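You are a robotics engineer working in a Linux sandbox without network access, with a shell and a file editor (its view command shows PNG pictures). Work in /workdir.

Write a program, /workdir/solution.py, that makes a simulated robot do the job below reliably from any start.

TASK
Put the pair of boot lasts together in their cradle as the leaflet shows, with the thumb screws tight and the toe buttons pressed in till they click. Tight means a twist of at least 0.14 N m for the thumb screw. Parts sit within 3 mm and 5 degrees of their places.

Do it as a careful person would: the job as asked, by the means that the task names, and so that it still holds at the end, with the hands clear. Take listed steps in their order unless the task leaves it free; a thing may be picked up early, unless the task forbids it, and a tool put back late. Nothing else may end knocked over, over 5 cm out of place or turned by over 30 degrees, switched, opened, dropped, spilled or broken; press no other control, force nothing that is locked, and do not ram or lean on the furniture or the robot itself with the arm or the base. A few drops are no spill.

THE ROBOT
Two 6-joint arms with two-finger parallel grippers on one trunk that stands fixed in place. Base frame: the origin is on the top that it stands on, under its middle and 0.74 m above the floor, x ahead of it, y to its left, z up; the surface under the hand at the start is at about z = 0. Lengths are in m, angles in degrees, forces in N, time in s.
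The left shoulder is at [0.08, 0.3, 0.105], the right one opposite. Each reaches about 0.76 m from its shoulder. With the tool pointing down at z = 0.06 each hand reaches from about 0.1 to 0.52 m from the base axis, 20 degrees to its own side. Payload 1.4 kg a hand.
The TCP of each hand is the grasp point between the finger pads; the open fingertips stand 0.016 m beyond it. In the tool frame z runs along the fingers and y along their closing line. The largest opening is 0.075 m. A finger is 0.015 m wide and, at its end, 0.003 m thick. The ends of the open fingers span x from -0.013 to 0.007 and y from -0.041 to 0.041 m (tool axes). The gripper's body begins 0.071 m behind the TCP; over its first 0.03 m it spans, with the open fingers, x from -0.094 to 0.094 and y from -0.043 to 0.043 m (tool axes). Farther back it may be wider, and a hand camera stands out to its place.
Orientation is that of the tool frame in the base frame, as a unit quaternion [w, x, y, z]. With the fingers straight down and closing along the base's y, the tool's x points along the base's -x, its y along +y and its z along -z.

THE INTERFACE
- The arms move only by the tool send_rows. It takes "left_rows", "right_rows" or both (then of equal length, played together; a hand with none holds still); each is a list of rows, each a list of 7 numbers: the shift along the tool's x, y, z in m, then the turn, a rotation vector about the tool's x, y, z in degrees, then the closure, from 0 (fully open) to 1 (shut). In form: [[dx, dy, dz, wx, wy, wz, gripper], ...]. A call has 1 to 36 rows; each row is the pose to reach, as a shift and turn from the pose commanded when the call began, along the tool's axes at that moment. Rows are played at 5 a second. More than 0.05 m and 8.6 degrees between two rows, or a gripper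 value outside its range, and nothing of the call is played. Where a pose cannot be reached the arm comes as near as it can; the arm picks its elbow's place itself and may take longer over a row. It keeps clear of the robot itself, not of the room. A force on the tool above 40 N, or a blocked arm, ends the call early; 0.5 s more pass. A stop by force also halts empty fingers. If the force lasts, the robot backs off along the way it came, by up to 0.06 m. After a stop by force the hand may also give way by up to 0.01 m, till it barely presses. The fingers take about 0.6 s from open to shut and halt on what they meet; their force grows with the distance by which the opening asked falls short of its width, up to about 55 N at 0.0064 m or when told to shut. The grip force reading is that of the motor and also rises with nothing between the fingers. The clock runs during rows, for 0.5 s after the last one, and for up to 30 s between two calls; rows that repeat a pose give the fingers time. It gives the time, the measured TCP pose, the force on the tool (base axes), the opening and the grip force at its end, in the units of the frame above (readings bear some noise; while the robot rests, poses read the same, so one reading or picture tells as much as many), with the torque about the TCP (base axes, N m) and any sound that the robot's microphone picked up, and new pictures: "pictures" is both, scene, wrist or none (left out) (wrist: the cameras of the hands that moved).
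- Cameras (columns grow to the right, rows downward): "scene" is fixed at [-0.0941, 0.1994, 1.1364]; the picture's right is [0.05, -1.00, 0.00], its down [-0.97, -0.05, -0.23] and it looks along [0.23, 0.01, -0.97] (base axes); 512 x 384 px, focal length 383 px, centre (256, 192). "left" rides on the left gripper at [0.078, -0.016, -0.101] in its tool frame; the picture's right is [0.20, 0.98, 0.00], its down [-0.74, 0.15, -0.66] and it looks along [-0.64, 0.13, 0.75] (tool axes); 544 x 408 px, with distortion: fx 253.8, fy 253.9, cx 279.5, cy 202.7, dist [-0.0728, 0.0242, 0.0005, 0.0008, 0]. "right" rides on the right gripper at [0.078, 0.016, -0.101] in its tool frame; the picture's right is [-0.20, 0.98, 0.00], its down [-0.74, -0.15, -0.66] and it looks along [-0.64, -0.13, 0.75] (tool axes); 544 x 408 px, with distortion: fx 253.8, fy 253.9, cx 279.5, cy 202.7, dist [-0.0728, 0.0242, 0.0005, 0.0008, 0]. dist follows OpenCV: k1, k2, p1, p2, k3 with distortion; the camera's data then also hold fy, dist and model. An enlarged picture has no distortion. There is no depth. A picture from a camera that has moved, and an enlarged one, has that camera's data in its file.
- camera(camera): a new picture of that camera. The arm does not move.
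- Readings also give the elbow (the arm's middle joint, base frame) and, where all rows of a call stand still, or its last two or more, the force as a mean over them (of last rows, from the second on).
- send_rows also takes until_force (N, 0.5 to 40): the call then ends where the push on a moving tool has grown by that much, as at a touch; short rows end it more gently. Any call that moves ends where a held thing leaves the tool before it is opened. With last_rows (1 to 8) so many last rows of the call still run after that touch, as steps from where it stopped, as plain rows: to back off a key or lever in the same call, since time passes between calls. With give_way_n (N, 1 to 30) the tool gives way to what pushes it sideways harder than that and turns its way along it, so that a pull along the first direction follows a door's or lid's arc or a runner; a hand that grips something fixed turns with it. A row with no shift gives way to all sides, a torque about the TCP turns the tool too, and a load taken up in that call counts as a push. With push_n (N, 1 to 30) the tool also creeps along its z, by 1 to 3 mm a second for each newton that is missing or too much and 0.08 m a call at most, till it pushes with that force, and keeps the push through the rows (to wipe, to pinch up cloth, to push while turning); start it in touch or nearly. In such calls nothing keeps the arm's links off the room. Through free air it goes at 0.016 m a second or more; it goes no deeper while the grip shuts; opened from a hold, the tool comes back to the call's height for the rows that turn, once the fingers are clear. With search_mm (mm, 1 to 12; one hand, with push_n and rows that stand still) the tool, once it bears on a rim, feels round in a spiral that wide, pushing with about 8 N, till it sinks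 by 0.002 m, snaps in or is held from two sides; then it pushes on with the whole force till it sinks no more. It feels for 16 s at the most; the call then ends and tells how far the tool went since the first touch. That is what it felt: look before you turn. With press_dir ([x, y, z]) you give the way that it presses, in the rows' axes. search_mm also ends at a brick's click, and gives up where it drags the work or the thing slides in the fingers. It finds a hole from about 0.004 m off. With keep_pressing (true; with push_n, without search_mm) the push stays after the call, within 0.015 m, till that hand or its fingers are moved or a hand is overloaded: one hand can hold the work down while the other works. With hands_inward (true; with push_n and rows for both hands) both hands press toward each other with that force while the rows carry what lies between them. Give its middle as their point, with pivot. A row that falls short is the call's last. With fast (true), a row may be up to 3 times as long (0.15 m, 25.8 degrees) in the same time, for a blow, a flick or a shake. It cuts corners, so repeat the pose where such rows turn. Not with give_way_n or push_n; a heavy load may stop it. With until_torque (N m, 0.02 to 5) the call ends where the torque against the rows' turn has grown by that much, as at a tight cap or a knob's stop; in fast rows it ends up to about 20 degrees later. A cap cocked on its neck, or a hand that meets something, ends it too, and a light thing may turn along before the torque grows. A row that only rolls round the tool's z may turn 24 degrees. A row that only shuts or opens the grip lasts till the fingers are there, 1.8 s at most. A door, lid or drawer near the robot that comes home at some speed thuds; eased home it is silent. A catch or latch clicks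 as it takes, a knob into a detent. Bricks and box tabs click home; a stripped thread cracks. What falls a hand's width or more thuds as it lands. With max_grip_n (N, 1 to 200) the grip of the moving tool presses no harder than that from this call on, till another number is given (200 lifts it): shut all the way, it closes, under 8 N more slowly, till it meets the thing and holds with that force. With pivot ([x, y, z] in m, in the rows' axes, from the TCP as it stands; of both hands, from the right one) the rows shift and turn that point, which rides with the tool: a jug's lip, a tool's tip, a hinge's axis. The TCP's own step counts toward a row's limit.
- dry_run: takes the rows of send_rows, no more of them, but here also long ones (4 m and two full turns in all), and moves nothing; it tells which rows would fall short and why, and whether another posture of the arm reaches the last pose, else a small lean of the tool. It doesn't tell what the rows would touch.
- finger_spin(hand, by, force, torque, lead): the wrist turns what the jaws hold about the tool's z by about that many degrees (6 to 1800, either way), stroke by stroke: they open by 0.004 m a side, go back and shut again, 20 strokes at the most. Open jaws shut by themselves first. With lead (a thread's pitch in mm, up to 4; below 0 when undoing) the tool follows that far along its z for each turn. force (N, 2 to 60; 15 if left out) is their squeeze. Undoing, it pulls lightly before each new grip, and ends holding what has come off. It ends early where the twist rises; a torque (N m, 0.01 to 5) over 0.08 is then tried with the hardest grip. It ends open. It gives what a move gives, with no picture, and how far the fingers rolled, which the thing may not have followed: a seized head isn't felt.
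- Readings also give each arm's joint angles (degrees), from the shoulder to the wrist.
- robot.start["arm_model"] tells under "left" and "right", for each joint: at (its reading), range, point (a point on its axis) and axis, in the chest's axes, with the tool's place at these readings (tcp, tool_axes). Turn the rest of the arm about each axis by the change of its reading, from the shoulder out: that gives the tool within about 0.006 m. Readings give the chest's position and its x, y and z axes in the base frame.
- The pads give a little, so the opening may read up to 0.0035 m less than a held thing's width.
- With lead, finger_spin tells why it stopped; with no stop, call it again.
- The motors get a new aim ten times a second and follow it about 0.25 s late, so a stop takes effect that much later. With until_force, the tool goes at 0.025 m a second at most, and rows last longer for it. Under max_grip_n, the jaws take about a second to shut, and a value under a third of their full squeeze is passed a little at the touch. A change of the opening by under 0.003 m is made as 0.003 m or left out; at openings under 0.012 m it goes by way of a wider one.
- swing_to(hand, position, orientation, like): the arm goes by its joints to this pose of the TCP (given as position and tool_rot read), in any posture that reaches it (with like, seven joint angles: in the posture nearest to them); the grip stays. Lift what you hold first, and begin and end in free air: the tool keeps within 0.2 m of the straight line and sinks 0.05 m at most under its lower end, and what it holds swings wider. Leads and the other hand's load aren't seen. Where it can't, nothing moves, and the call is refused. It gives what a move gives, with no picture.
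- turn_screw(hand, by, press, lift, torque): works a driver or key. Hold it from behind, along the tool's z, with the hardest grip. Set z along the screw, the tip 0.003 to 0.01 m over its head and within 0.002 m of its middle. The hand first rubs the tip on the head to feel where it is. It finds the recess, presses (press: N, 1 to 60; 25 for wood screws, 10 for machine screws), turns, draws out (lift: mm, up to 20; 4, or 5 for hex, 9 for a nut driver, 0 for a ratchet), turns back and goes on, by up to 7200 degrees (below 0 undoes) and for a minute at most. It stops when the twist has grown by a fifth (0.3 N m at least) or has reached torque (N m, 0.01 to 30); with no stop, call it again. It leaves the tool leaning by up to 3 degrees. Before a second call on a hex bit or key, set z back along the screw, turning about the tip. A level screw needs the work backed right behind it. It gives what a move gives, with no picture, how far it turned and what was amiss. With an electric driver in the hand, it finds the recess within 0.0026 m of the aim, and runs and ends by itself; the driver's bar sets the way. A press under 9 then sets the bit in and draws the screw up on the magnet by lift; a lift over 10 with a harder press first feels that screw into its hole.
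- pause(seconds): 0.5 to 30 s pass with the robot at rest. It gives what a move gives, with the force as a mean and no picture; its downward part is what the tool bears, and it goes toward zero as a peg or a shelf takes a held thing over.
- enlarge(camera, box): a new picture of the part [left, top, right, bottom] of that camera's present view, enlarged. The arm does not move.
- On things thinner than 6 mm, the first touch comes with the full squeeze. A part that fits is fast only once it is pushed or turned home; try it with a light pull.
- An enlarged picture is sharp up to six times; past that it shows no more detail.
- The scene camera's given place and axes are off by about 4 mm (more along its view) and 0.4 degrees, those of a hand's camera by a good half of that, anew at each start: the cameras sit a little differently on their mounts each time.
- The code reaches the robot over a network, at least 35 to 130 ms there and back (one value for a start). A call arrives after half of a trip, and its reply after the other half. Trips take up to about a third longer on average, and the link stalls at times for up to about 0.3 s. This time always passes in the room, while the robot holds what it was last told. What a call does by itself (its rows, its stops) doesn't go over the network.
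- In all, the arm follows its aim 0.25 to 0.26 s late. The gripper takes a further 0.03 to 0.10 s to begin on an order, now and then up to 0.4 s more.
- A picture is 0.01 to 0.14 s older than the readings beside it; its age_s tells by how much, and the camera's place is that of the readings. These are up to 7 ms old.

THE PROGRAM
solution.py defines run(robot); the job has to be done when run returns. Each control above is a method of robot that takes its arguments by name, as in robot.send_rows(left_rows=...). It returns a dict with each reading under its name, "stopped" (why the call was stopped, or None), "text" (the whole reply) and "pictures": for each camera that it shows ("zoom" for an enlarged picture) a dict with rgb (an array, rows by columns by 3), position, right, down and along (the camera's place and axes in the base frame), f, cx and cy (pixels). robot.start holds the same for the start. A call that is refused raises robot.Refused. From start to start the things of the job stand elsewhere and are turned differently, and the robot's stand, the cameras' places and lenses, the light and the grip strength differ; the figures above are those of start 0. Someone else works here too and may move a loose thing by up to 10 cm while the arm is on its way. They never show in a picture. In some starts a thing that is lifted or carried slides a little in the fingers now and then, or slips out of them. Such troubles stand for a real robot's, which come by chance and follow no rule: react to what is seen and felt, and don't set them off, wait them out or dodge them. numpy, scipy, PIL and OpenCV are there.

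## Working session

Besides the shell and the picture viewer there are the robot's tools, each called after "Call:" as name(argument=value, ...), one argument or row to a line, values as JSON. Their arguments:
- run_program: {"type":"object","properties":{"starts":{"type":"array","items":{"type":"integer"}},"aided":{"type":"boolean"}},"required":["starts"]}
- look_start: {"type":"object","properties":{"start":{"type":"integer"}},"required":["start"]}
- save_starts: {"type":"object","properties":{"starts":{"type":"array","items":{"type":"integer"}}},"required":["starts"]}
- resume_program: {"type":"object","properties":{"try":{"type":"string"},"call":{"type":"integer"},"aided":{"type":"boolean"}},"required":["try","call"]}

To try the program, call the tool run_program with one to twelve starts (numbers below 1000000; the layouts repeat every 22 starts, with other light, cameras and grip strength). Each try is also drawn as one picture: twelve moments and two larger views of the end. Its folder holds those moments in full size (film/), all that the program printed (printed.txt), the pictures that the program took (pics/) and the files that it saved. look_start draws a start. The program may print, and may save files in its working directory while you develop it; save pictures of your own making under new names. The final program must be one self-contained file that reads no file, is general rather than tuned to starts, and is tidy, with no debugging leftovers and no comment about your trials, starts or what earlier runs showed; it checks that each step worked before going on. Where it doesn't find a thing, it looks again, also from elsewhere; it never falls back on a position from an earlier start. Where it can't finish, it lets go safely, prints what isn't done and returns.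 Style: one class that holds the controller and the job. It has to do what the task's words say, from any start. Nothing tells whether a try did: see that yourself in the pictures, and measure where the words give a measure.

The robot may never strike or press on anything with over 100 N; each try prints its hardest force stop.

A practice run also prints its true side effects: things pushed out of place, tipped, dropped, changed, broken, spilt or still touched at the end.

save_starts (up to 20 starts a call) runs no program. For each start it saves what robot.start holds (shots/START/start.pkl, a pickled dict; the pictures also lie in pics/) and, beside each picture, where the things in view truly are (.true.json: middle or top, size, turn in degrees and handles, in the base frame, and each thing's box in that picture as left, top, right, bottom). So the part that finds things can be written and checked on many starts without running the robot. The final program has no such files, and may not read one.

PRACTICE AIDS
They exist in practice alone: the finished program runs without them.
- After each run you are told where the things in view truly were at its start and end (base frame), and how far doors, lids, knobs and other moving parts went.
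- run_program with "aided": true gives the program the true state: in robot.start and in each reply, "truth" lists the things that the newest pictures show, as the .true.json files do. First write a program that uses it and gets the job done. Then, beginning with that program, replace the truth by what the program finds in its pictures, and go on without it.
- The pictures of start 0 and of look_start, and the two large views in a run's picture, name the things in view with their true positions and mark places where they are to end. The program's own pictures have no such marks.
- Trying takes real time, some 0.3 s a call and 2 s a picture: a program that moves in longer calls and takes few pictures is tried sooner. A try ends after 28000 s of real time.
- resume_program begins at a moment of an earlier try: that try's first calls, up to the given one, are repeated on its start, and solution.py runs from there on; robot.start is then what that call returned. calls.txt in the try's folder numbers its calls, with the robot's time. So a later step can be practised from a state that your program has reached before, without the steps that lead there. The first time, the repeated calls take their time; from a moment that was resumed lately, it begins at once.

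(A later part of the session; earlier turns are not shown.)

```bash
cd /workdir/src; cat f_search.py
```

```text
    # ------------------------------------------------------------------------------- looking

    def photograph(self, source):
        """A new picture; it also tells more of how the table's colour looks to this camera."""
        view = self.view_of(source, self.robot.camera(camera=source.name)['pictures'][source.name])
        places = CELLS[8:68:2, 20:158:2].reshape(-1, 3)
        places = places[(seen_at(view, view.open, places) > 0) & (self.support(places) == 0)]
        if len(places) > 50 and len(source.samples) < 12:
            samples = sample(shades(view), project(view, apply(inverse(view.camera), places))[None])[0]
            source.samples.append(samples[(norm(samples[:, :2] - [0.06, -0.18]) < 0.16) & (samples[:, 2] > 4)])
            samples = np.concatenate(source.samples + [source.table[None]])
            source.table = np.median(samples, 0)
            for width in (0.06, 0.04, 0.03):
                source.table = np.exp(-(norm((samples - source.table)[:, :2]) / width) ** 2) @ np.c_[
                    samples, np.ones(len(samples))]
                source.table = source.table[:3] / source.table[3]
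        return view

    def zoom(self, view, points):
        """An enlarged picture round these points of the room, or None if it would show no more than the view."""
        pixels = project(view, apply(inverse(view.camera), points))
        pixels = pixels[in_picture(view, pixels, 0)]
        if len(pixels) == 0:
            return None
        low, high = pixels.min(0), pixels.max(0)
        half = view.size / 2 * max(1 / 5, np.max((high - low + 24) / view.size))
        if half[0] > 0.4 * view.size[0]:
            return None
        middle = np.clip((low + high) / 2, half, view.size - half)
        box = np.r_[np.ceil(middle - half), np.floor(middle + half)].astype(int).tolist()
        reply = self.robot.enlarge(camera=view.source.name, box=box)
        return self.view_of(view.source, reply['pictures']['zoom'])

    def showing(self, view, thing, place):
        """Shares of a thing's telling surface that show its own colour and the ground's; zeros if it is hidden."""
        points = thing.shape.points
        if thing.kind in ('screw', 'thimble'):
            points = points[points[:, 2] > (-5 if thing.kind == 'screw' else 3.5) * MM]
        points = apply(place, points[::1 + len(points) // 250])
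        shown = in_picture(view, project(view, points)) & ~hidden(points, self.blockers(view, thing, place))
        if shown.mean() < (0.1 if thing.kind not in PROFILES else 0.3):
            return 0, 0
        points = apply(view.camera, points[shown])
        return seen_at(view, tint(view, thing.colour), points).mean(), seen_at(view, ground(view), points).mean()

    def convincing(self, view, thing, fit):
        if fit is None or fit.share < 0.4 or fit.matched.sum() < 14:
            return False
        own, bare = self.showing(view, thing, fit.place)
        return bare < 0.5 if thing.kind == 'thimble' else own > 0.5 or thing.kind == 'cradle'

    def track(self, view, things):
        """Follow things in a view, the largest first, and give up those that have left their place."""
        seen = []
        for thing in sorted(things, key=lambda thing: -len(thing.shape.points)):
            fit = self.measure(view, thing)
            if self.convincing(view, thing, fit):
                self.absorb(view, thing, fit)
                seen.append(thing.name)
            elif fit and thing.holder is None and (thing.kind in BLOCKS or thing.kind in PROFILES and not thing.seated):
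                if self.aim_doubt(view) < 1 and self.showing(view, thing, self.expect(view, thing)[0])[1] > 0.7:
                    self.lose(thing)
        return seen

    def observe(self, source):
        """Take a picture, follow what is known in it and seek what is not."""
        view = self.photograph(source)
        view.seen = self.track(view, self.known())
        source.sightings += bool(view.seen)
        self.views = self.views[-20:] + [view]
        self.unmapped.append(view)
        if self.cradle.pose is None:
            self.seek_cradle(view)
        elif source is not self.scene:
            self.seek_blocks()
            self.seek_small_parts(view)
            self.tick_off(view)
        self.map_room()
        return view

    # ------------------------------------------------------------------------------- the map of the table

    def support(self, places):
        """Height of the table or the cradle under these places."""
        if self.cradle.pose is None:
            return np.zeros(places.shape[:-1])
        return cradle_heights(apply(inverse(self.cradle.pose), places))

    def map_room(self):
        """Room is clear where a well-aimed picture shows the ground through it, and where known things lie."""
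        aimed = [self.cradle.pose is not None and self.aim_doubt(view) < 0.9 for view in self.unmapped]
        for view in [view for view, good in zip(self.unmapped, aimed) if good]:
            fixed = view.source is self.scene
            plate = silhouette(view, apply(inverse(view.camera) @ self.cradle.pose, self.cradle.shape.triangles))
            bare = cv2.medianBlur(np.maximum(tint(view, 'table'), ground(view) & cv2.dilate(plate, np.ones((7, 7)))), 3)
            bare = cv2.erode(bare & view.open, np.ones((7, 7) if fixed else (3, 3)))
            points = layers(ROOM_LEVELS)
            self.clear |= (seen_at(view, bare, points) > 0.5) & (fixed | (norm(points - view.camera[:3, 3]) < 0.65))
            slope = np.linspace(0.03, 0.09, 7)[:, None, None] * [1, 0, LEAFLET_SLOPE] + CELLS[0] * [0, 1, 0]
            self.no_leaflet |= seen_at(view, bare, slope + [self.far + 0.015, 0, 0]).mean(0) > 0.55
        self.unmapped = [view for view, good in zip(self.unmapped, aimed) if not good][-8:]
        for thing in self.known():
            if thing.holder is None:
                self.clear |= footprint(apply(thing.pose, thing.shape.points))
        rows = np.flatnonzero(self.clear[0].sum(0) >= 8)
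        self.wall = max(self.wall, CELLS[0, rows.max(initial=0), 1] + CELL / 2)
        self.clutter = None

    def leaflet_columns(self):
        possible = ~self.no_leaflet & (CELLS[0, :, 1] < self.wall)
        return cv2.morphologyEx(np.uint8(possible), cv2.MORPH_OPEN, np.ones((19, 1)))[:, 0] > 0

    def clutter_points(self):
        """Points on what may stand about besides the parts: small things, the sloping leaflets, the back wall."""
        if self.clutter is None:
            filled = np.logical_and.accumulate(~self.clear)
            inner = np.stack([cv2.erode(layer.astype(np.uint8), np.ones((3, 3))) > 0 for layer in filled])
            inner &= np.r_[filled[1:], filled[:1] & False]
            slopes = grid(np.arange(0, 0.2, 0.008), CELLS[0, self.leaflet_columns(), 1])
            self.clutter = np.r_[layers(ROOM_LEVELS + 4 * MM - self.daring)[filled & ~inner],
                                 np.c_[slopes + [self.far, 0], slopes[:, 0] * LEAFLET_SLOPE],
                                 grid([self.far + 0.28], CELLS[0, ::3, 1], np.arange(0, 0.5, 0.024))]
        return self.clutter

    # ------------------------------------------------------------------------------- finding things

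    def seek_cradle(self, view):
        """The cradle is the large brown rectangle before the robot."""
        points = layers([PLATE_TOP * MM])
        evidence = seen_at(view, tint(view, 'brown') & view.open, points)
        evidence -= seen_at(view, tint(view, 'table') & view.open, points)
        evidence *= (points[..., 0] > -0.03) & (points[..., 0] < 0.6)
        places = grid(np.arange(-0.176, 0.18, CELL), np.arange(-0.144, 0.15, CELL), [0])
        inside = np.all(np.abs(places[:, :2]) < PLATE * MM, 1)
        score, place = next(best_matches(np.float32(evidence), np.where(inside, 1, -0.4) / inside.sum(), places,
                                         range(-24, 25, 3)))[0]
        if score < 0.3:
            return
        doubt = self.aim_doubt(view)
        self.put(self.cradle, place, (10 + 5 * doubt, 10 + 5 * doubt, 0.3), (0.05, 0.05, 3 + doubt))
        if self.track(view, [self.cradle]) or view.source is self.scene:
            self.far = apply(self.cradle.pose, self.cradle.shape.sparse)[:, 0].max()
        else:
            self.cradle.pose = None

    def missing(self, kinds):
        return [part for part in self.parts if part.pose is None and part.kind in kinds]

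    def seek_blocks(self):
        """Match the missing blocks to the room that looks green from every side, and check them by their edges."""
        views = [view for view in self.views if self.missing(BLOCKS) and view.source is not self.scene
                 and self.aim_doubt(view) < 1.5]
        if not views:
            return
        points = layers(BLOCK_LEVELS)
        green, other = np.zeros((2, *points.shape[:-1]), np.float32)
        for view in views:
            covered = [apply(inverse(view.camera) @ self.world_pose(part), part.shape.triangles)
                       for part in self.known() if part.kind in BLOCKS]
            usable = view.open & ~silhouette(view, np.concatenate(covered + [np.zeros((0, 3, 3))]))
            weight = ramp(norm(points - view.camera[:3, 3]), 0.8, 0.3)
            green += weight * seen_at(view, tint(view, 'green') & usable, points)
            other += weight * seen_at(view, (ground(view) | tint(view, 'pale')) & usable, points)
        evidence = (green - 2 * other) / (green + 2 * other + 0.2)
        for part in self.known():
            if part.kind in BLOCKS and part.holder is None:
                evidence[:, footprint(apply(part.pose, part.shape.points))] = -0.5
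        for kind, pair in ((kind, self.pair(kind)) for kind in BLOCKS if self.missing([kind])):
            for matches in best_matches(evidence, *block_template(self.missing([kind])[0].shape), range(0, 360, 10)):
                matches = [place for score, place in matches if score > max(0.4, 0.75 * matches[0][0])]
                if matches and self.check_block(pair, matches, views):
                    return self.seek_blocks()

    def pair(self, kind):
        return [part for part in self.parts if part.kind == kind]

    def check_block(self, pair, matches, views):
        """Fit both mirror forms at the best matches, in the views that show most; keep the one that convinces."""
        tried, outcomes = [], []
        for place in matches:
            if len(tried) == 5 or any(norm(rotation_vector(inverse(place) @ old)) < 25 * DEGREE for old in tried):
                continue
            tried.append(place)
            points = apply(place, 0.85 * pair[0].shape.sparse)
            shown = np.array([seen_at(view, tint(view, 'green') & view.open, points).mean() for view in views])
            merit = ramp(shown, 0.45, 0.85) / [norm(view.camera[:3, 3] - place[:3, 3]) for view in views]
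            best = [views[i] for i in np.argsort(-merit)[:2] if merit[i] > max(1, 0.6 * merit.max())]
            for part in pair if any(view is late for view in best for late in views[-2:]) else []:
                fits = [self.try_at(view, part, place, (5, 5, 0.3), (0.2, 0.2, 7)) for view in best]
                shares = [fit.share if self.convincing(view, part, fit) else 0 for view, fit in zip(best, fits)]
                if max(shares) > 0:
                    chosen = int(np.argmax(shares))
                    outcomes.append((np.mean(shares), part, best[chosen], fits[chosen]))
        outcomes.sort(key=lambda outcome: -outcome[0])
        if not outcomes:
            return False
        self.log(pair[0].kind, [(o[1].name[0], round(float(o[0]), 2)) for o in outcomes])
        share, part, view, fit = outcomes[0]
        if share < 0.55 or part.holder or part.seated or any(
                rival is not part and other > share - 0.12 for other, rival, *_ in outcomes):
            return False
        if part.pose is not None:
            part.pose = None
            return False
        self.put(part, level(view.camera @ fit.place, 0), (10, 10, 0.2), (0.1, 0.1, 5))
        self.absorb(view, part, fit)
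        return True

    def seek_small_parts(self, view):
        """Enlarge each patch that may be a missing small part, and try the part there in each way it can rest."""
        for colour in sorted({part.colour for part in self.missing(PROFILES) if self.aim_doubt(view) < 1.5}):
            wanted = [part for part in self.missing(PROFILES) if part.colour == colour]
            clue, size = CLUES[wanted[0].kind]
            _, _, stats, middles = cv2.connectedComponentsWithStats(np.uint8(tint(view, clue or colour) > 128))
            for pixel, area in zip(middles[1:], stats[1:, 4]):
                spot = at_height(view, pixel, (RESTS[wanted[0].kind][0][1] + 3) * MM)
                distance = norm(spot - view.camera[:3, 3])
                if not (0.3 < area * (distance / MM / view.focal) ** 2 / size < 3.3 and distance < 0.55
                        and self.promising(view, wanted[0], spot)):
                    continue
                close = self.zoom(view, spot + grid(*[[-1, 1]] * 2, [0]) * 1.1 * norm(wanted[0].shape.points).max())
                if not self.check_small_part(close or view, wanted[0], spot):
                    self.dismissed.append((colour, spot, distance))
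                elif wanted.pop(0) and not wanted:
                    break

    def promising(self, view, part, spot):
        """Whether a patch is worth a closer look: its surroundings fit, and it is neither known nor dismissed."""
        core, rim, around = (spot + circle(0, 0, 0, radius) * MM for radius in (2, 8, 16 + 5 * (part.kind == 'screw')))
        if seen_at(view, view.open, around).mean() < 0.85 or seen_at(view, ground(view), around).mean() < 0.25:
            return False
        if part.kind == 'thimble':
            dark, bright = (seen_at(view, view.rgb[..., 1], ring) for ring in (core, rim))
            if np.percentile(dark, 85) > 0.6 * np.percentile(bright, 15) or seen_at(
                    view, tint(view, 'green'), rim).mean() > 0.4:
                return False
        distance = norm(spot - view.camera[:3, 3])
        return not any(other.colour == part.colour and norm(self.world_pose(other)[:2, 3] - spot[:2]) < 0.02
                       for other in self.known()) and sum(
            1 if distance < 0.75 * far else 1.5 for colour, old, far in self.dismissed
            if colour == part.colour and norm(old - spot) < 0.015) < 3

    def resting(self, part, view, pixel):
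        """Poses in which a small part may rest with its telling patch on a pixel."""
        for tilt, height in RESTS[part.kind]:
            spot = at_height(view, pixel, height * MM)
            spot = at_height(view, pixel, height * MM + self.support(spot[None])[0])
            for yaw in range(0, 360, 24) if 0 < tilt < 180 else [0]:
                place = shift(*spot) @ turn(Z, yaw) @ turn(Y, tilt)
                if part.kind == 'screw' and 0 < tilt < 180:
                    head, tip = self.support(apply(place, np.array([[0, 0, 0], [0, 0, -0.055]])))
                    place = place @ turn(Y, (tip - head) / 0.055 / DEGREE)
                yield place @ shift(0, 0, PATCH_SHIFTS[part.kind] * MM)

    def check_small_part(self, view, part, spot):
        pixel, fits = project(view, apply(inverse(view.camera), spot[None]))[0], []
        places = list(self.resting(part, view, pixel))
        tried = [self.try_at(view, part, place, (1, 1, 2.5), (2, 2, 9)) for place in places]
        for fit in tried:
            if self.convincing(view, part, fit):
                proof = fit.matched[fit.points[:, 2] > 3.5 * MM if part.kind == 'thimble' else fit.points[:, 2] < -7 * MM]
                if len(proof) == 0 or proof.mean() > (0.55 if part.kind == 'thimble' else 0.35):
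                    fits.append(fit)
        fit = max(fits, key=lambda fit: (fit.matched - 0.3).sum(), default=None)
        self.log(part.name, spot, fit and round(fit.share, 2), len(fits))
        if fit is None or fit.share < 0.48:
            return False
        place = places[[other is fit for other in tried].index(True)]
        even = np.ptp(self.support(apply(place, part.shape.points))) == 0 and place[2, 3] < 0.055
        self.put(part, place, (15, 15, 0.5 if even else 3), (1, 1, 30) if even else (6, 6, 30))
        self.absorb(view, part, fit)
        return True

    def log(self, *items):
        pass

    # ------------------------------------------------------------------------------- where to look from

    def lookouts(self, arm, room, around=None):
        """Random free postures of an arm with closed fingers; near a place in the room if one is given."""
        q = self.random.uniform([-150, -35, 25, 15, 40, -110], [150, 60, 150, 84, 140, 110], (20000, 6))
        q = q[self.within_limits(arm, q) > 3]
        tools = self.tool(arm, q)
        cameras = tools @ self.mount(arm)
        keep = (cameras[:, 2, 2] < -0.35) & (tools[:, 2, 3] > room.floor + 0.04) & (tools[:, 1, 3] < self.wall)
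        if around is not None:
            seen = apply(inverse(cameras), around[None])[:, 0]
            keep &= (seen[:, 2] > 0.7 * norm(seen)) & (seen[:, 1] < 0)
            keep &= norm(seen) <= np.sort(norm(seen[keep]))[:900].max(initial=0)
        q = q[keep][:1500]
        return q[self.gaps(arm, q, room, self.carried(arm, 0.0)).min(1) > 0.025][:500]

    def sight(self, arm, postures, points):
        """Pixels to the millimetre at which each posture's camera would show each point; 0 where it would not."""
        cameras = self.tool(arm, postures) @ self.mount(arm)
        seen = apply(inverse(cameras), points).astype(np.float32)
        depth = np.maximum(seen[..., 2], 0.02)
        across, down = seen[..., 0] / depth, seen[..., 1] / depth
        shown = (np.abs(across) < 0.9) & (down > -0.68) & (down < np.minimum(0.35, 1.2 * np.abs(across) - 0.3))
        spheres = [(0.06, 0.3 * side, z, 0.045) for side in (1, -1) for z in (0.03, 0.1)]
        spheres += [(-0.27 * z, 0, z, 0.045) for z in (0.03, 0.1, 0.17)]
        spheres += [(*centre, radius) for thing in self.known() if thing.kind in BLOCKS and thing.holder is None
                    for centre, radius in zip(apply(thing.pose, BULK[thing.kind][:, :3]), BULK[thing.kind][:, 3])]
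        spheres = np.array(spheres)
        spheres = spheres[np.max(norm(spheres[:, None, :3] - points), 1) > 1.3 * spheres[:, 3]]
        own, radii = self.arm_spheres(arm, postures, np.zeros((0, 4)))
        centres = apply(inverse(cameras), np.concatenate([np.tile(spheres[:, :3], (len(own), 1, 1)), own[:, :3]], 1))
        distance, rays = norm(seen), unit(seen)
        for centre, radius in zip(np.moveaxis(centres.astype(np.float32), 1, 0), np.r_[spheres[:, 3], radii]):
            along = (rays @ centre[..., None])[..., 0]
            shown &= (along < 0) | (along > distance) | (np.sum(centre ** 2, -1)[:, None] - along ** 2 > radius ** 2)
        steepness = np.clip((cameras[:, None, 2, 3] - points[:, 2]) / distance, 0, 1)
        return shown * 0.254 / distance * np.sqrt(steepness)

    def tick_off(self, view):
        """Places need less searching once a picture has shown them, above all if it showed them bare."""
        shown = ramp(self.sight(view.source, self.true_posture(view.source)[None], PLACES)[0], 0.25, 0.7)
        bare = seen_at(view, cv2.erode(ground(view) & view.open, np.ones((9, 9))), PLACES)
        self.unsearched *= 1 - shown * (0.4 + 0.55 * bare) * (self.aim_doubt(view) < 1.5)

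    def scan(self, arm, places, needs, count, enough=lambda: False, around=None):
        """Look at places from up to so many sides, each time from where most of the present needs are met."""
        used = []
        while len(used) < count and not enough():
            self.set_opening(arm, 0.0)
            room = self.room(arm, floor=SAFE_HEIGHT if self.missing(BLOCKS) else 0.05)
            postures, weights = self.lookouts(arm, room, around), needs()
            wanted = np.flatnonzero(weights > 0.3 * np.quantile(weights, 0.97) * self.random.random(len(weights)))
            if len(wanted) == 0 or len(postures) == 0:
                return
            wanted = self.random.permutation(wanted)[:500]
            gains = ramp(self.sight(arm, postures, places[wanted]), 0.25, 0.75) @ weights[wanted]
            cameras = self.tool(arm, postures) @ self.mount(arm)
            for camera in used:
                gains *= ramp(norm(cameras[:, :3, 3] - camera[:3, 3]) + 0.2 * norm(cameras[:, :3, 2] - camera[:3, 2]),
                              0.04, 0.2)
            order = np.argsort(-gains / (1.5 + np.abs(postures - arm.q) @ JOINT_LEVERS))[:4]
            if gains[order[0]] < 0.03 * weights[wanted].sum() or not any(
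                    self.travel(arm, postures[i], room) for i in order):
                return
            used.append(self.observe(arm).camera)

    def employ(self, arm):
        """Get an arm ready to work: the other one is parked, and this one has seen enough to know how it stands."""
        self.park(self.other(arm))
        self.busy = arm
        marks = np.concatenate([apply(thing.pose, thing.shape.sparse[::4]) for thing in self.known()
                                if thing.holder is None])
        self.scan(arm, marks, lambda: np.ones(len(marks)), 5, lambda: arm.sightings >= 2)

    def find_cradle(self):
        self.observe(self.scene)
        ahead = (np.abs(PLACES[:, :2] - [0.3, 0]) < [0.15, 0.5]).all(1)
        for arm in self.arms:
            self.scan(arm, PLACES, lambda: 1.0 * ahead, 8, lambda: self.cradle.pose is not None)
            self.park(arm)
        return self.cradle.pose is not None

    def search(self, likely, enough, rounds=3):
        """Search the table with either arm till enough is found; likely weighs the places."""
        def needs():
            taken = footprint(np.concatenate([apply(thing.pose, thing.shape.points) for thing in self.known()
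                                              if thing.kind in BLOCKS] + [CELLS[0, :1]]))
            taken[CELLS[:, 0, 0] > self.far + 0.02] |= self.leaflet_columns() & self.no_leaflet.any()
            return self.unsearched * likely * ~taken[cells_under(PLACES)] * (PLACES[:, 1] < self.wall + 0.06)

        for _ in range(rounds):
            for arm in sorted(self.arms, key=lambda arm: -arm.side * (likely @ PLACES[:, 1])):
                if enough():
                    return
                self.employ(arm)
                self.scan(arm, PLACES, needs, 12, enough)
            if not enough():
                self.unsearched, likely = np.sqrt(self.unsearched) + 0.1, likely + 0.05
```

```bash
cd /workdir/src; cat g_plan.py i_job.py
```

```text
    # ------------------------------------------------------------------------------- planning

    def last_frame(self, kind, side):
        """The frame of a last as its seated block of that kind has it, or else as the cradle has it."""
        for part in self.pair(kind):
            if part.side == side and part.seated:
                return part.pose @ shift(*np.negative(ORIGINS[kind]) * MM)
        return self.cradle.pose @ shift(*np.r_[HEEL_IN_CRADLE, POCKET_FLOOR] * [MM, -side * MM, MM]) @ turn(Z, 180)

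    def seat(self, part):
        """Where a part belongs, given how the parts before it lie."""
        handling = HANDLING[part.kind]
        place, mark = (apply(self.last_frame(kind, part.side), np.array([[along * MM, 0, 0]]))[0]
                       for kind, along in (handling.by, handling.toward))
        heading = turn(Z, np.degrees(np.arctan2(place[1] - mark[1], place[0] - mark[0])))
        return shift(*place) @ heading @ shift(*np.subtract(ORIGINS[part.kind], (handling.by[1], 0, 0)) * MM)

    def stance_costs(self, arm, room, tools, hold, exact, rise):
        """How awkward it is to have the tool at each pose, back from it and above it; infinite if it can't be.

        Up to the exact height the tool has to keep its direction; farther off it may lean.
        """
        flat = tools.reshape(-1, 4, 4)
        spheres = hand_spheres(arm.side, hold.opening * MM)
        needed = np.r_[leeway(spheres), [0.011] * sum(map(len, ARM_SPHERES.values())), 0]
        spare, (slack, guard) = np.where(flat[:, 2, 2] < -0.2, 99.0, -99), np.ones((2, len(flat)))
        for up, back in dict.fromkeys([(0, 0), (exact, 0), (rise, 0), (0, hold.back)]):
            live = np.flatnonzero((spare > 3) & (slack > 0))
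            there = shift(0, 0, up * MM) @ flat[live] @ shift(0, 0, -back * MM)
            postures = self.postures(arm, self.leaned(arm, there) if up > exact or back else there)
            spare[live] = np.minimum(spare[live], self.within_limits(arm, postures))
            live, postures = live[spare[live] > 3], postures[spare[live] > 3]
            gaps = self.gaps(arm, postures, room, spheres) - needed
            slack[live], guard[live] = np.minimum(slack[live], gaps.min(1)), np.minimum(guard[live], gaps[:, -1])
        costs = 1.5 * np.exp(-abs(slack) / 0.003) + 2 * np.exp(-abs(spare - 3) / 5) + 0.6 * (1 + flat[:, 2, 2])
        costs += 4 * ramp(guard, 2.5 * GUARD_DOUBT, 0)
        return np.where((spare > 3) & (slack > 0), costs, np.inf).reshape(tools.shape[:-2])

    def table_costs(self, arm, room, hold, poses, grasps):
        """The cost of taking or leaving a part in each pose with each grasp."""
        return self.stance_costs(arm, room, poses[..., None, :, :] @ grasps, hold, 0, LIFT)

    def seating_costs(self, arm, room, part, grasps):
        """The cost of seating a part in each of its attitudes with each grasp."""
        handling, (attitudes, dislikes) = HANDLING[part.kind], attitudes_of(part)
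        low = handling.stages[-1][2] + handling.slack
        tools = (self.seat(part) @ shift(0, 0, low * MM) @ attitudes)[:, None] @ grasps
        costs = self.stance_costs(arm, room, tools, part.holds[0], *(handling.approach[i][2] - low for i in (-1, 0)))
        return costs + dislikes[:, None] + blindness(part, grasps)

    def spare_places(self, part):
        """Poses in which a part may be set down on clear table, and how cramped each is."""
        free = self.clear[0] & ~footprint(self.standing_points(part))
        free = cv2.distanceTransform(free.astype(np.uint8), cv2.DIST_L2, 3) * CELL
        spots = PLACES[(free[cells_under(PLACES)] > 0.03) & (PLACES[:, 0] < 0.5)]
        tilt = RESTS[part.kind][0][0] if part.kind in RESTS else 0
        yaws = turn(Z, [0] if part.kind == 'thimble' else np.arange(0, 360, 15))
        places = (pose(position=spots + [0, 0, HANDLING[part.kind].height * MM])[:, None] @ yaws).reshape(-1, 4, 4)
        places = self.random.permutation(places)[:8000] @ turn(Y, tilt)
        margins = free[cells_under(apply(places, part.shape.sparse))].min(1)
        chosen = np.flatnonzero(margins > 0.015)[:120 if part.kind == 'thimble' else 1200]
        places, cramped = places[chosen], 2 * np.exp((0.015 - margins[chosen]) / 0.02)
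        return places, cramped + 3 * ramp(places[:, 0, 3], 0.15, 0) + norm((places - self.world_pose(part))[:, :2, 3])

    def takes(self, arm, room, part, hold):
        """For each grasp of a hold: the cheapest way to turn it about the part as that lies now, and its cost."""
        spins = spins_of(part, part.pose[None], 15 if hold is part.holds[0] else 5)[0]
        costs = self.table_costs(arm, room, hold, spins, hold.grasps)
        extra = hold.dislikes + 0.7 * (arm is not self.busy) + 3 * (hold is not part.holds[0])
        return Record(arm=arm, hold=hold, costs=costs.min(0) + extra, extra=extra,
                      grasps=inverse(part.pose) @ spins[costs.argmin(0)] @ hold.grasps)

    def plan(self, part, aside=False):
        """The next move of a part: an arm, a grasp, and a place to set it down, or none if it goes to its seat.

        A part that no grasp can take straight to its seat is set down where one can. Gives None if it can't be had.
        """
        rooms = {arm.name: self.room(arm, without=part, parked=True) for arm in self.arms}
        options, moves = [self.takes(arm, rooms[arm.name], part, part.holds[0]) for arm in self.arms], []
        for option in options:
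            option.seating = self.seating_costs(option.arm, rooms[option.arm.name], part, option.hold.grasps).min(0)
            costs = option.costs + option.seating + np.where(aside, np.inf, 0)
            moves.append(Record(cost=costs.min(), arm=option.arm, hold=option.hold, place=None,
                                grasp=option.grasps[costs.argmin()]))
        if min(move.cost for move in moves) > 6:
            others = [self.takes(arm, rooms[arm.name], part, hold) for arm in self.arms for hold in part.holds[1:]
                      if min(option.costs.min() for option in options) > 4]
            moves += self.detours(part, rooms, options + others, options)
        move = min(moves, key=lambda move: move.cost)
        return move if np.isfinite(move.cost) else None

    def detours(self, part, rooms, firsts, seconds):
        """For each first option the best move that sets a part down, counting in the best second one that seats it."""
        places, cramped = self.spare_places(part)
        firsts = [option for option in firsts if np.isfinite(option.costs).any()]
        if len(places) == 0 or not firsts:
            return []
        spins = spins_of(part, places, 15 if part.kind == 'thimble' else 180)

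        def through(option, costs):
            arm, hold = option.arm, option.hold
            spheres = hand_spheres(arm.side, hold.opening * MM)
            heights = apply(spins[0][:, None] @ hold.grasps, spheres[:, :3])[..., 2] - spheres[:, 3]
            usable = (heights - leeway(spheres) > 0).all(-1).any(0) & np.isfinite(costs)
            cheapest = np.flatnonzero(usable)[np.argsort(costs[usable])[:12]]
            table = np.full((len(places), len(costs)), np.inf)
            table[:, cheapest] = self.table_costs(arm, rooms[arm.name], hold, spins, hold.grasps[cheapest]).min(1)
            return table + costs

        onward = np.min([through(option, option.seating + option.extra).min(1) for option in seconds], 0)
        moves = []
        for option in sorted(firsts, key=lambda option: option.costs.min())[:4]:
            costs = through(option, option.costs) + (1 + cramped + np.minimum(onward, 30))[:, None]
            place, grasp = np.unravel_index(costs.argmin(), costs.shape)
            moves.append(Record(cost=costs.min(), arm=option.arm, hold=option.hold, place=places[place],
                                grasp=option.grasps[grasp]))
        return moves

    # ------------------------------------------------------------------------------- the job

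    def find(self, part):
        """Search for a missing part, first round where it was last seen."""
        distances = norm(PLACES[:, :2] - (self.cradle.pose[:3, 3] if part.last_seen is None else part.last_seen)[:2])
        self.unsearched = np.maximum(self.unsearched, ramp(distances, 0.2, 0.12) * (part.last_seen is not None))
        self.dismissed = []
        likely = ramp(distances, 0.65, 0.45) if part.last_seen is None else 0.02 + ramp(distances, 0.2, 0.1)
        self.search(likely, lambda: part.pose is not None)
        return part.pose is not None

    def look_round(self, part):
        """Look from close by at whatever seems to hem a part in."""
        spot = part.pose[:3, 3].copy()
        near = norm(CELLS[..., :2] - spot[:2]) < 0.13
        arm = min(self.arms, key=lambda arm: norm(shoulder(arm.side) - spot) + 0.1 * (arm is not self.busy))
        self.employ(arm)
        self.scan(arm, layers(ROOM_LEVELS)[:, near].reshape(-1, 3), lambda: 0.02 + ~self.clear[:, near].ravel(), 4,
                  around=spot)

    def next_move(self, part, aside):
        """Plan a move. If none is good, look closer, and then allow for the map making small things too tall."""
        self.clutter, self.daring = None, 0.0
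        move = self.plan(part, aside)
        if move is None or move.cost > 14:
            self.look_round(part)
            for self.daring in (0.0, 0.012, 0.026):
                self.clutter = None
                move = self.plan(part, aside) if part.pose is not None else None
                if move:
                    break
        if move and (move.arm is not self.busy or move.arm.sightings < 2):
            self.employ(move.arm)
            move = self.plan(part, aside) if part.pose is not None else None
        return move

    def advance(self, part, aside):
        """Make one move with a part: to its seat if that can be done, else to a better place on the table."""
        move = self.next_move(part, aside)
        self.log('move', part.name, move and (move.arm.name, round(move.cost, 1), move.place is None, move.hold.opening, self.daring))
        if move is None:
            return False
        arm = move.arm
        self.employ(arm)
        source = part.pose
        if source is None or not self.pick(arm, part, move.grasp, move.hold):
            return True
        self.inspect(arm, part)
        self.log('in hand', to_twist(move.grasp @ part.pose) / np.r_[[MM] * 3, [DEGREE] * 3])
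        if move.place is not None:
            self.set_down(arm, part, move.place[None], [0])
        elif self.insert(arm, part):
            self.check_seated(arm, part)
        self.put_away(arm, source)
        return True

    def put_away(self, arm, source=None):
        """Set down whatever a hand still holds: on clear table, or else where it was taken from."""
        for _ in range(2):
            if self.still_held(arm):
                places, cramped = self.spare_places(arm.held)
                self.set_down(arm, arm.held, places[:200], cramped[:200])
            if self.still_held(arm):
                arm.barred = []
        if self.still_held(arm) and source is not None:
            self.set_down(arm, arm.held, source[None], [0])

    def in_the_way(self, part):
        local = apply(inverse(self.cradle.pose) @ part.pose, part.shape.points)
        return part.kind in PROFILES and not part.seated and np.all(np.abs(local[:, :2]) < PLATE * MM + 0.005, 1).any()

    def bring(self, part, there, aside=False):
        """Move a part till it is there, finding it again whenever it is lost."""
        for _ in range(12):
            if part.holder or part.pose is None and not self.find(part):
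                return False
            if there():
                return True
            if not self.advance(part, aside):
                break
        return part.pose is not None and not part.holder and there()

    def complete(self, part):
        """Seat a part, after clearing the cradle for it, and fasten it if it is a screw or a button."""
        self.latched = False
        for _ in range(3):
            for arm in self.arms:
                arm.barred = []
                self.put_away(arm)
            if any(arm.held for arm in self.arms):
                return
            for other in self.parts if part.kind in BLOCKS else []:
                if other.pose is not None and self.in_the_way(other):
                    self.bring(other, lambda: not self.in_the_way(other), aside=True)
            for _ in range(3):
                if not part.done and self.bring(part, lambda: part.seated):
                    part.done = {'screw': self.tighten, 'button': self.press}.get(part.kind, bool)(part)
                if not part.seated:
                    break
            if part.done or part.pose is None:
                return

    def begin(self):
        """Raise the arms and look the table over; false if there is no cradle."""
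        for arm in self.arms:
            self.wake(arm)
        if not self.find_cradle():
            return False
        self.search(ramp(np.abs(PLACES[:, 1] - self.cradle.pose[1, 3]), 0.65, 0.45),
                    lambda: not self.missing(COLOURS), 1)
        return True

    def review(self):
        """Look the work over once more; what has left its place counts as not done."""
        marks = np.concatenate([apply(self.seat(part), part.shape.sparse[:12]) for part in self.parts])
        self.scan(self.busy, marks, lambda: np.ones(len(marks)), 2)
        for part in self.parts:
            if part.seated and not self.in_seat(part):
                part.seated = part.done = False

    def assemble(self):
        """Go through the leaflet's steps; a part waits till the blocks under it are in."""
        for index, part in enumerate(self.parts):
            under = [other for other in self.parts[:index] if other.side == part.side and other.kind in BLOCKS]
            if not part.done and all(other.done for other in under):
                try:
                    self.complete(part)
                except self.robot.Refused:
                    self.resync(self.busy)
                self.log('DONE' if part.done else 'FAILED', part.name)

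    def finish(self):
        """Let go of anything that is still held, as low as it will go, and take the hands clear."""
        for arm in self.arms:
            self.put_away(arm)
            if self.still_held(arm):
                height = apply(self.world_pose(arm.held), arm.held.shape.points)[:, 2].min()
                self.steer(arm, shift(0, 0, -height) @ self.tool(arm), learn=0, until_force=6)
                self.let_go(arm)
        for arm in self.arms:
            self.park(arm)

    def work(self):
        if self.begin():
            for _ in range(2):
                if not all(part.done for part in self.parts):
                    self.assemble()
                    self.review()
        self.finish()
        undone = [f'{part.name} ({"not fastened" if part.seated else "not in place"})'
                  for part in self.parts if not part.done]
        print('Not done: ' + ', '.join(undone) if undone else 'Both lasts are assembled in the cradle.')


def run(robot):
    LastAssembler(robot).work()
```

```bash
cd /workdir/src; cat h_handle.py
```

```text
    # ------------------------------------------------------------------------------- taking and leaving

    def inspect(self, arm, part, others=(), marks=np.zeros((0, 3))):
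        """Measure a part closely, together with other things and marks near it; false if it doesn't show."""
        def enlarged():
            points = np.r_[apply(self.world_pose(part), part.shape.sparse), marks]
            close = self.zoom(view, points) if part.kind in PROFILES else None
            return close is not None and part.name in self.track(close, [part, *others])

        view = self.observe(arm)
        seen = part.pose is not None and (enlarged() or part.name in view.seen)
        if not seen and part.pose is not None:
            if part.holder and part.kind != 'button':
                self.unsettle(part, 10)
            fit = self.measure(view, part, 3 if part.holder else 7, 7)
            seen = self.convincing(view, part, fit) and fit.share > 0.5
            if seen:
                self.loosen(part, 5, 1 if part.holder and part.kind == 'button' else 7)
                self.absorb(view, part, fit)
                enlarged()
        return seen and part.pose is not None

    def miss(self, arm, goal, points):
        """How far points given in the tool frame are from where the goal puts them; height counts for less."""
        return norm((apply(self.tool(arm), points) - apply(goal, points)) * [1, 1, 0.6]).max()

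    def settle(self, arm, goal, points, tolerance, tries=3):
        """Steer to a pose, and again till the readings tell that the points have got there."""
        for _ in range(tries):
            if self.miss(arm, goal, points) > tolerance and not self.steer(arm, goal):
                return False
        return True

    def reach(self, arm, goal, then):
        """Travel to a tool pose, leaning where the arm needs that, if the tool can go on from there to another."""
        postures = self.postures(arm, blend(self.leaned(arm, goal[None])[0], then, np.linspace(0, 1, 5)))
        return self.travel(arm, postures[0], onward=postures[1:])

    def withdraw(self, arm, back=0.0, up=0.0):
        """Move the tool back along its fingers or straight up by so many millimetres."""
        goal = shift(0, 0, up * MM) @ self.tool(arm) @ shift(0, 0, -back * MM)
        return self.steer(arm, self.leaned(arm, goal[None]), 0.07, 0.4)

    def shun(self, arm, tool):
        """Keep later plans away from a tool pose that has failed."""
        arm.barred += [q for q in self.postures(arm, tool[None]) if np.isfinite(q).all()]

    def lose(self, part):
        """Give up what was known of a part's place, except where to begin the search."""
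        if part.pose is not None:
            part.last_seen = self.world_pose(part)[:3, 3]
        if part.holder:
            part.holder.held = None
        part.pose, part.holder, part.seated, part.done, self.views = None, None, False, False, []

    def approach(self, arm, part, grasp, hold):
        """Bring the fingers by sight to a grasp on a part; false if they can't or the part isn't where it was."""
        thought = part.pose
        self.set_opening(arm, min(arm.opening, hold.opening * MM))
        if not self.reach(arm, part.pose @ grasp @ shift(0, 0, -hold.back * MM), part.pose @ grasp):
            self.shun(arm, thought @ grasp)
            return False
        self.set_opening(arm, hold.opening * MM)
        if not part.seated:
            self.loosen(part, (1.5, 1.5, 0.2), (0.1, 0.1, 2))
        seen = self.inspect(arm, part)
        if not seen and part.pose is not None and self.withdraw(arm, up=LIFT):
            seen = self.inspect(arm, part)
            self.withdraw(arm, up=-LIFT * seen)
        if not seen:
            self.shun(arm, thought @ grasp)
            self.lose(part)
            return False
        if norm(apply(part.pose, part.shape.sparse) - apply(thought, part.shape.sparse)).max() > 0.008:
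            return False
        if self.steer(arm, self.leaned(arm, (part.pose @ grasp @ shift(0, 0, -0.02))[None])):
            self.inspect(arm, part)
            tolerance = (1.5 if part.kind in BLOCKS else 0.9) * MM
            if part.pose is not None and self.settle(arm, part.pose @ grasp, np.array([[0, 0, 0.014]]), tolerance):
                return True
        self.shun(arm, thought @ grasp)
        self.withdraw(arm, hold.back)
        return False

    def pick(self, arm, part, grasp, hold):
        """Take a part and lift it; false if the fingers didn't get it."""
        if not self.approach(arm, part, grasp, hold):
            return False
        held = inverse(self.tool(arm)) @ part.pose
        self.set_opening(arm, 0.0)
        self.log('closed', part.name, arm.opening, to_twist(grasp @ held))
        if arm.opening < (EMPTY if part.kind in BLOCKS else 0.6 * hold.width * MM):
            self.set_opening(arm, hold.opening * MM)
            self.withdraw(arm, hold.back)
            self.lose(part)
            return False
        if part.kind in PROFILES and hold.across:
            squared = from_twist(np.r_[0, 0, 0, np.cross([0, held[1, 2], 0], held[:3, 2])]) @ held
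            self.put(part, pose(squared[:3, :3], held[:3, 3] * [1, 0, 1]), (1.2, 0.4, 1.2), (1, 2, 1), arm)
        else:
            self.put(part, held, 2, 2.5, arm)
        arm.held, arm.hold, part.seated, self.latched = part, hold, False, False
        self.withdraw(arm, up=LIFT)
        return self.still_held(arm)

    def still_held(self, arm):
        """Whether the fingers still feel the part that they took; if not, it has to be found again."""
        if arm.held and arm.opening < EMPTY:
            self.log('slipped', arm.held.name, self.world_pose(arm.held)[:3, 3])
            self.lose(arm.held)
        return arm.held is not None

    def let_go(self, arm):
        """Ease off, open the fingers round the held part and draw them back."""
        part = arm.held
        place = self.world_pose(part)
        self.steer(arm, self.tool(arm), learn=0)
        self.set_opening(arm, arm.hold.opening * MM)
        arm.held = None
        self.put(part, place, 1.5, 2)
        self.withdraw(arm, arm.hold.back)

    def carry(self, arm, goals, above, costs):
        """Carry the held part over the cheapest of some poses that can be reached; gives its index or None."""
        for _ in range(6):
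            if not self.still_held(arm):
                break
            prices = costs(self.room(arm), inverse(arm.held.pose)[None])[:, 0]
            if not np.isfinite(prices.min(initial=np.inf)):
                break
            tool = goals[prices.argmin()] @ inverse(arm.held.pose)
            if self.reach(arm, shift(*above) @ tool, tool):
                return prices.argmin()
            if self.still_held(arm):
                self.shun(arm, tool)
        return None

    def set_down(self, arm, part, places, dislikes):
        """Leave the held part on the table, at whichever of these places is best."""
        spins = spins_of(part, places, 7.5)
        poses, dislikes = spins.reshape(-1, 4, 4), np.repeat(dislikes, spins.shape[1])[:, None]
        chosen = self.carry(arm, poses, (0, 0, LIFT * MM),
                            lambda room, grasps: self.table_costs(arm, room, arm.hold, poses, grasps) + dislikes)
        if chosen is None:
            return
        place = poses[chosen]
        self.unsettle(part, 3)
        self.inspect(arm, part)
        for height in (7, 0.5):
            if self.still_held(arm):
                self.steer(arm, shift(0, 0, height * MM) @ place @ inverse(part.pose), learn=0.6 * (height > 1))
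        if self.still_held(arm):
            self.let_go(arm)
            level_place = shift(*part.pose[:2, 3], place[2, 3]) @ pose(place[:3, :3])
            self.put(part, level_place, (2, 2, 0.3), (0.2, 0.2, 3) if part.kind in BLOCKS else (1, 1, 8))
            if not self.inspect(arm, part):
                self.lose(part)

    # ------------------------------------------------------------------------------- fitting

    def beneath(self, part):
        """The cradle and the seated blocks of the last that a part belongs to."""
        return [self.cradle] + [other for other in self.parts if other.seated and other.side == part.side
                                and other.kind in BLOCKS and other is not part]

    def insert(self, arm, part):
        """Carry the held part to its seat, aim it by sight, lower it in and let go; false if it hasn't gone in."""
        handling, attitudes = HANDLING[part.kind], attitudes_of(part)[0]

        def goal(offset):
            return self.seat(part) @ shift(*(offset + aside) * MM) @ attitudes[chosen] @ inverse(part.pose)

        low, aside = np.add(handling.stages[-1], (0, 0, handling.slack)) * MM, np.zeros(3)
        chosen = self.carry(arm, self.seat(part) @ shift(*low) @ attitudes,
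                            self.seat(part)[:3, :3] @ (np.multiply(handling.approach[0], MM) - low),
                            lambda room, grasps: self.seating_costs(arm, room, part, grasps))
        if chosen is None:
            return False
        for attempt in range(7):
            aside = (attempt > 1) * 1.2 * turn(Z, 100 * attempt - 110)[:3, 0]
            self.unsettle(part, 6 if attempt and part.kind != 'button' else 1.5)
            if not self.aim(arm, part, goal, handling.approach[1:] * (attempt == 0) + handling.approach[-1:] * 2):
                break
            if self.lower(arm, part, goal, feel=attempt > 0 and part.kind == 'button'):
                self.let_go(arm)
                return True
            if not self.still_held(arm) or not self.steer(arm, goal(handling.approach[-1]), learn=0):
                break
        if self.still_held(arm):
            self.shun(arm, goal(handling.stages[-1]))
            self.steer(arm, self.leaned(arm, goal(handling.approach[0])[None]))
        return False

    def aim(self, arm, part, goal, offsets):
        """Bring the held part by sight to these offsets from its seat; false if it is lost or the arm falls short."""
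        bottom = part.shape.sparse[:, 2].min()
        foot = part.shape.sparse[part.shape.sparse[:, 2] < bottom + 0.005]
        mouth = circle(0, 0, bottom / MM + HANDLING[part.kind].depth, 14) * MM
        for block in self.beneath(part)[1:]:
            self.loosen(block, (0.6, 0.6, 0.1), (0.1, 0.1, 0.3))
        for offset in offsets:
            if self.still_held(arm):
                seen = self.inspect(arm, part, self.beneath(part), apply(self.seat(part), mouth))
            if not self.still_held(arm):
                return False
            self.log('aim', part.name, seen, round(self.miss(arm, goal(offset), apply(part.pose, foot)) / MM, 1), [n[0] + n.split()[-1][0] for n in self.views[-1].seen] if self.views else '')
            if not self.settle(arm, goal(offset), apply(part.pose, foot), 0.7 * MM):
                return False
        return self.still_held(arm)

    def lower(self, arm, part, goal, feel):
        """Lower the held part stage by stage, feeling round for the hole if need be; false where it stays above."""
        handling = HANDLING[part.kind]

        def stuck(lead=0.0):
            heights = np.stack([self.tool(arm), goal(offset)]) @ part.pose @ [lead, 0, 0, 1]
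            return (heights[0, 2] - heights[1, 2]) / MM + min(offset[2], 0) > handling.slack + 25 * lead

        for offset in handling.stages:
            self.steer(arm, goal(offset), 0.025, 0)
            if feel and self.still_held(arm) and stuck():
                self.log('feel')
                self.push_down(arm, 8, 5, search_mm=3)
                if self.still_held(arm):
                    self.steer(arm, goal(offset), 0.025, 0)
            entering = part.kind == 'heel' and offset is handling.stages[0]
            if entering and self.still_held(arm):
                self.unsettle(part, 3)
                self.inspect(arm, part, self.beneath(part))
            if not self.still_held(arm):
                return False
            self.log('stage', offset, to_twist(inverse(self.seat(part)) @ self.world_pose(part)) / np.r_[[MM] * 3, [DEGREE] * 3])
            if stuck(0.06 * entering):
                return False
        return True

    def push_down(self, arm, force, rows, **options):
        """Press straight down with a force, and ease off again."""
        reply = self.send(arm, np.stack([arm.command] * rows), push_n=force, press_dir=(-arm.command[2, :3]).tolist(),
                          **options)
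        self.log('pushed', force, reply.get('heard'), self.tool(arm)[:3, 3] / MM, reply[arm.name + '_wrist_force'])
        self.resync(arm)
        return reply

    def lean_of(self, view, button):
        """The best fitting of the poses that a button can have in its socket: upright, or leaning on the rim."""
        seat = self.seat(button)
        leaning = turn(Z, np.arange(0, 360, 30)) @ shift(3.7 * MM, 0, 0) @ turn(Y, 43) @ shift(0, 0, 3.5 * MM)
        places = [seat, *seat @ leaning]
        view = self.zoom(view, apply(seat, 1.6 * button.shape.sparse)) or view
        fits = [self.try_at(view, button, place, 0.7, 1.5 if place is seat else 4) for place in places]
        scores = [(fit.matched - 0.3).sum() / np.sqrt(fit.count) if fit else -9 for fit in fits]
        self.log('lean', np.array(scores))
        return places[np.argmax(scores + 0.5 * (np.arange(len(scores)) == 0))]

    def in_seat(self, part):
        off, block = inverse(self.seat(part)) @ part.pose, part.kind in BLOCKS
        return (norm(off[:2, 3]) < 3 * MM and off[2, 3] < (2.5 + 1.5 * HANDLING[part.kind].proud + (not block)) * MM
                and off[2, 2] > np.cos((2.5 if block else 12) * DEGREE))

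    def check_seated(self, arm, part):
        """Look, if need be from a second place, whether a part that was let go lies in its seat."""
        released = part.pose
        for again in (False, True):
            if again and not self.withdraw(arm, up=LIFT):
                break
            if part.kind == 'button':
                self.put(part, self.seat(part), 1, 2)
                self.put(part, self.lean_of(self.photograph(arm), part), 1, 3)
            elif part.kind in PROFILES:
                self.put(part, self.seat(part) @ shift(0, 0, HANDLING[part.kind].proud * MM), (0.7, 0.7, 3), 2)
            else:
                self.put(part, level(released, self.seat(part)[2, 3]), 1.5, 1.2)
            seen = self.inspect(arm, part, self.beneath(part))
            self.log('seated?', part.name, seen and to_twist(inverse(self.seat(part)) @ part.pose) / np.r_[[MM] * 3, [DEGREE] * 3])
            part.seated = seen and self.in_seat(part)
            if part.seated:
                break
        if not seen:
            self.lose(part)
        elif part.seated and part.kind in BLOCKS:
            self.put(part, level(part.pose, self.seat(part)[2, 3]), (0.7, 0.7, 0.2), (0.15, 0.15, 0.7))

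    # ------------------------------------------------------------------------------- fastening

    def stances(self, part, spot, leans, hold):
        """Grasps round a seated part that have it at a spot in the tool frame: by arm, lean and clockwise heading."""
        self.put(part, pose(position=part.pose[:3, 3]), (0.7, 0.7, 1), 1)
        grasps = turn(Z, np.arange(0, -360, -10)) @ DOWN @ turn(Y, leans)[:, None] @ shift(*np.negative(spot) * MM)
        costs = [self.stance_costs(arm, self.room(arm, without=part, parked=True), part.pose @ grasps, hold, 0, 0)
                 + 0.7 * (arm is not self.busy) for arm in self.arms]
        return grasps, np.array(costs) + np.abs(leans)[:, None] / 15

    def stands_proud(self, arm, part):
        """By how many millimetres a seated turned part is seen to stand above its final place; NaN if unseen."""
        self.put(part, self.seat(part) @ shift(0, 0, HANDLING[part.kind].proud / 2 * MM), (0.7, 0.7, 2), 1.5)
        if not self.inspect(arm, part, self.beneath(part)):
            return np.nan
        self.log('proud', part.name, (part.pose[:3, 3] - self.seat(part)[:3, 3]) / MM)
        return (part.pose[2, 3] - self.seat(part)[2, 3]) / MM

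    def widest_sweep(self, screw, hold):
        """The arm that can turn a seated screw farthest in one stroke and the grasps along that stroke, or None."""
        grasps, costs = self.stances(screw, (1, 0, 13), np.array([0, -8, 8, -16, 16, -24, 24]), hold)
        headings = (np.arange(36)[:, None] + np.arange(23)) % 36
        worst = np.maximum.accumulate(costs[:, :, headings], -1)
        merits = np.log(np.arange(23) + 0.01) - 0.15 * worst
        arm, lean, first, steps = np.unravel_index(merits.argmax(), merits.shape)
        return (self.arms[arm], grasps[lean, headings[first, :steps + 1]]) if steps >= 4 else None

    def swivel(self, arm, screw, grasps, speed, sink=0.0, **options):
        """Turn the hand about a screw through a series of grasps, going down by so much on the way."""
        tools = shift(0, 0, np.linspace(0, -sink, len(grasps))) @ pose(position=screw.pose[:3, 3]) @ grasps
        postures = self.postures(arm, tools)
        if np.isnan(postures).any():
            return {'complete': False, 'stopped': None}
        return self.follow(arm, [postures], speed, 0 if options else 0.6, **options)

    def turn_down(self, arm, screw, grasps, hold):
        """Turn a screw stroke by stroke: quickly and lightly till it binds, then twice slowly up to the twist."""
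        here, bound, turned, pads = len(grasps) // 2, 0, 0, np.array([[0, 0, 0.013]])
        while turned < 3000:
            firm = bound or turned > 2200
            first = max(0, here - 5) if firm else 0
            if not self.swivel(arm, screw, grasps[first:here + 1][::-1], 0.2)['complete']:
                return False
            if turned < 500 or firm:
                self.loosen(screw, (0.3, 0.3, 0.5), 0.1)
                self.inspect(arm, screw, self.beneath(screw))
            self.settle(arm, pose(position=screw.pose[:3, 3]) @ grasps[first], pads, 1.5 * MM)
            self.set_opening(arm, 0.0, max_grip_n=200 if firm else 15)
            gripped, stroke = arm.opening > 0.015, grasps[first:first + 6] if firm else grasps
            reply = gripped and self.swivel(arm, screw, stroke, 0.01 if firm else 0.2, len(stroke) * PITCH / 20 * MM,
                                            until_torque=TWIST if firm else 0.08)
            here = norm(rotation_vector(inverse(pose(position=screw.pose[:3, 3]) @ grasps) @ self.tool(arm))).argmin()
            self.log('stroke', firm, turned, here - first, arm.opening, reply and (reply['stopped'], reply[arm.name + '_wrist_torque'], reply[arm.name + '_wrist_force']), (self.tool(arm) @ [0, 0, 0.013, 1] - screw.pose[:, 3])[:3] / MM, (screw.pose - self.seat(screw))[2, 3] / MM)
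            self.set_opening(arm, hold.opening * MM, max_grip_n=200)
            held_back = gripped and 'torque' in (reply['stopped'] or '')
            if not held_back and not (gripped and reply['complete']):
                return False
            bound, turned = held_back * (max(bound, firm) + 1), turned + 10 * max(here - first, 3)
            if bound == 3:
                return True
            sunk = screw.pose[2, 3] - (here - first) * PITCH / 36 * MM
            screw.pose[2, 3] = max(sunk, self.seat(screw)[2, 3])
        return False

    def tighten(self, screw):
        """Turn a seated screw down by its head; true if it has stood the twist and its head is seen to be down."""
        hold = Record(opening=32, back=35)
        sweep = self.widest_sweep(screw, hold)
        if sweep is None:
            return False
        arm, grasps = sweep
        self.employ(arm)
        self.log('over', screw.name, arm.name, len(grasps))
        if not screw.seated or not self.approach(arm, screw, grasps[len(grasps) // 2], hold):
            return False
        tight = self.turn_down(arm, screw, grasps, hold)
        self.withdraw(arm, hold.back)
        return not self.stands_proud(arm, screw) > 2 and tight

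    def press(self, button):
        """Press a seated button with the shut fingertips, harder each time, till it clicks."""
        hold = Record(opening=0, back=35)
        grasps, costs = self.stances(button, (1.5, 0, 25), np.array([0, -8, 8, -16, 16, -24, 24]), hold)
        arm, *best = np.unravel_index(costs.argmin(), costs.shape)
        arm = self.arms[arm]
        if self.latched or np.isinf(costs.min()):
            return self.latched
        self.employ(arm)
        self.log('over', button.name, arm.name, costs.min())
        if not button.seated or not self.approach(arm, button, grasps[tuple(best)], hold):
            return False
        for force in PUSHES:
            if not self.latched:
                self.push_down(arm, force, 12)
        self.withdraw(arm, hold.back)
        self.check_seated(arm, button)
        return self.latched and button.seated
```

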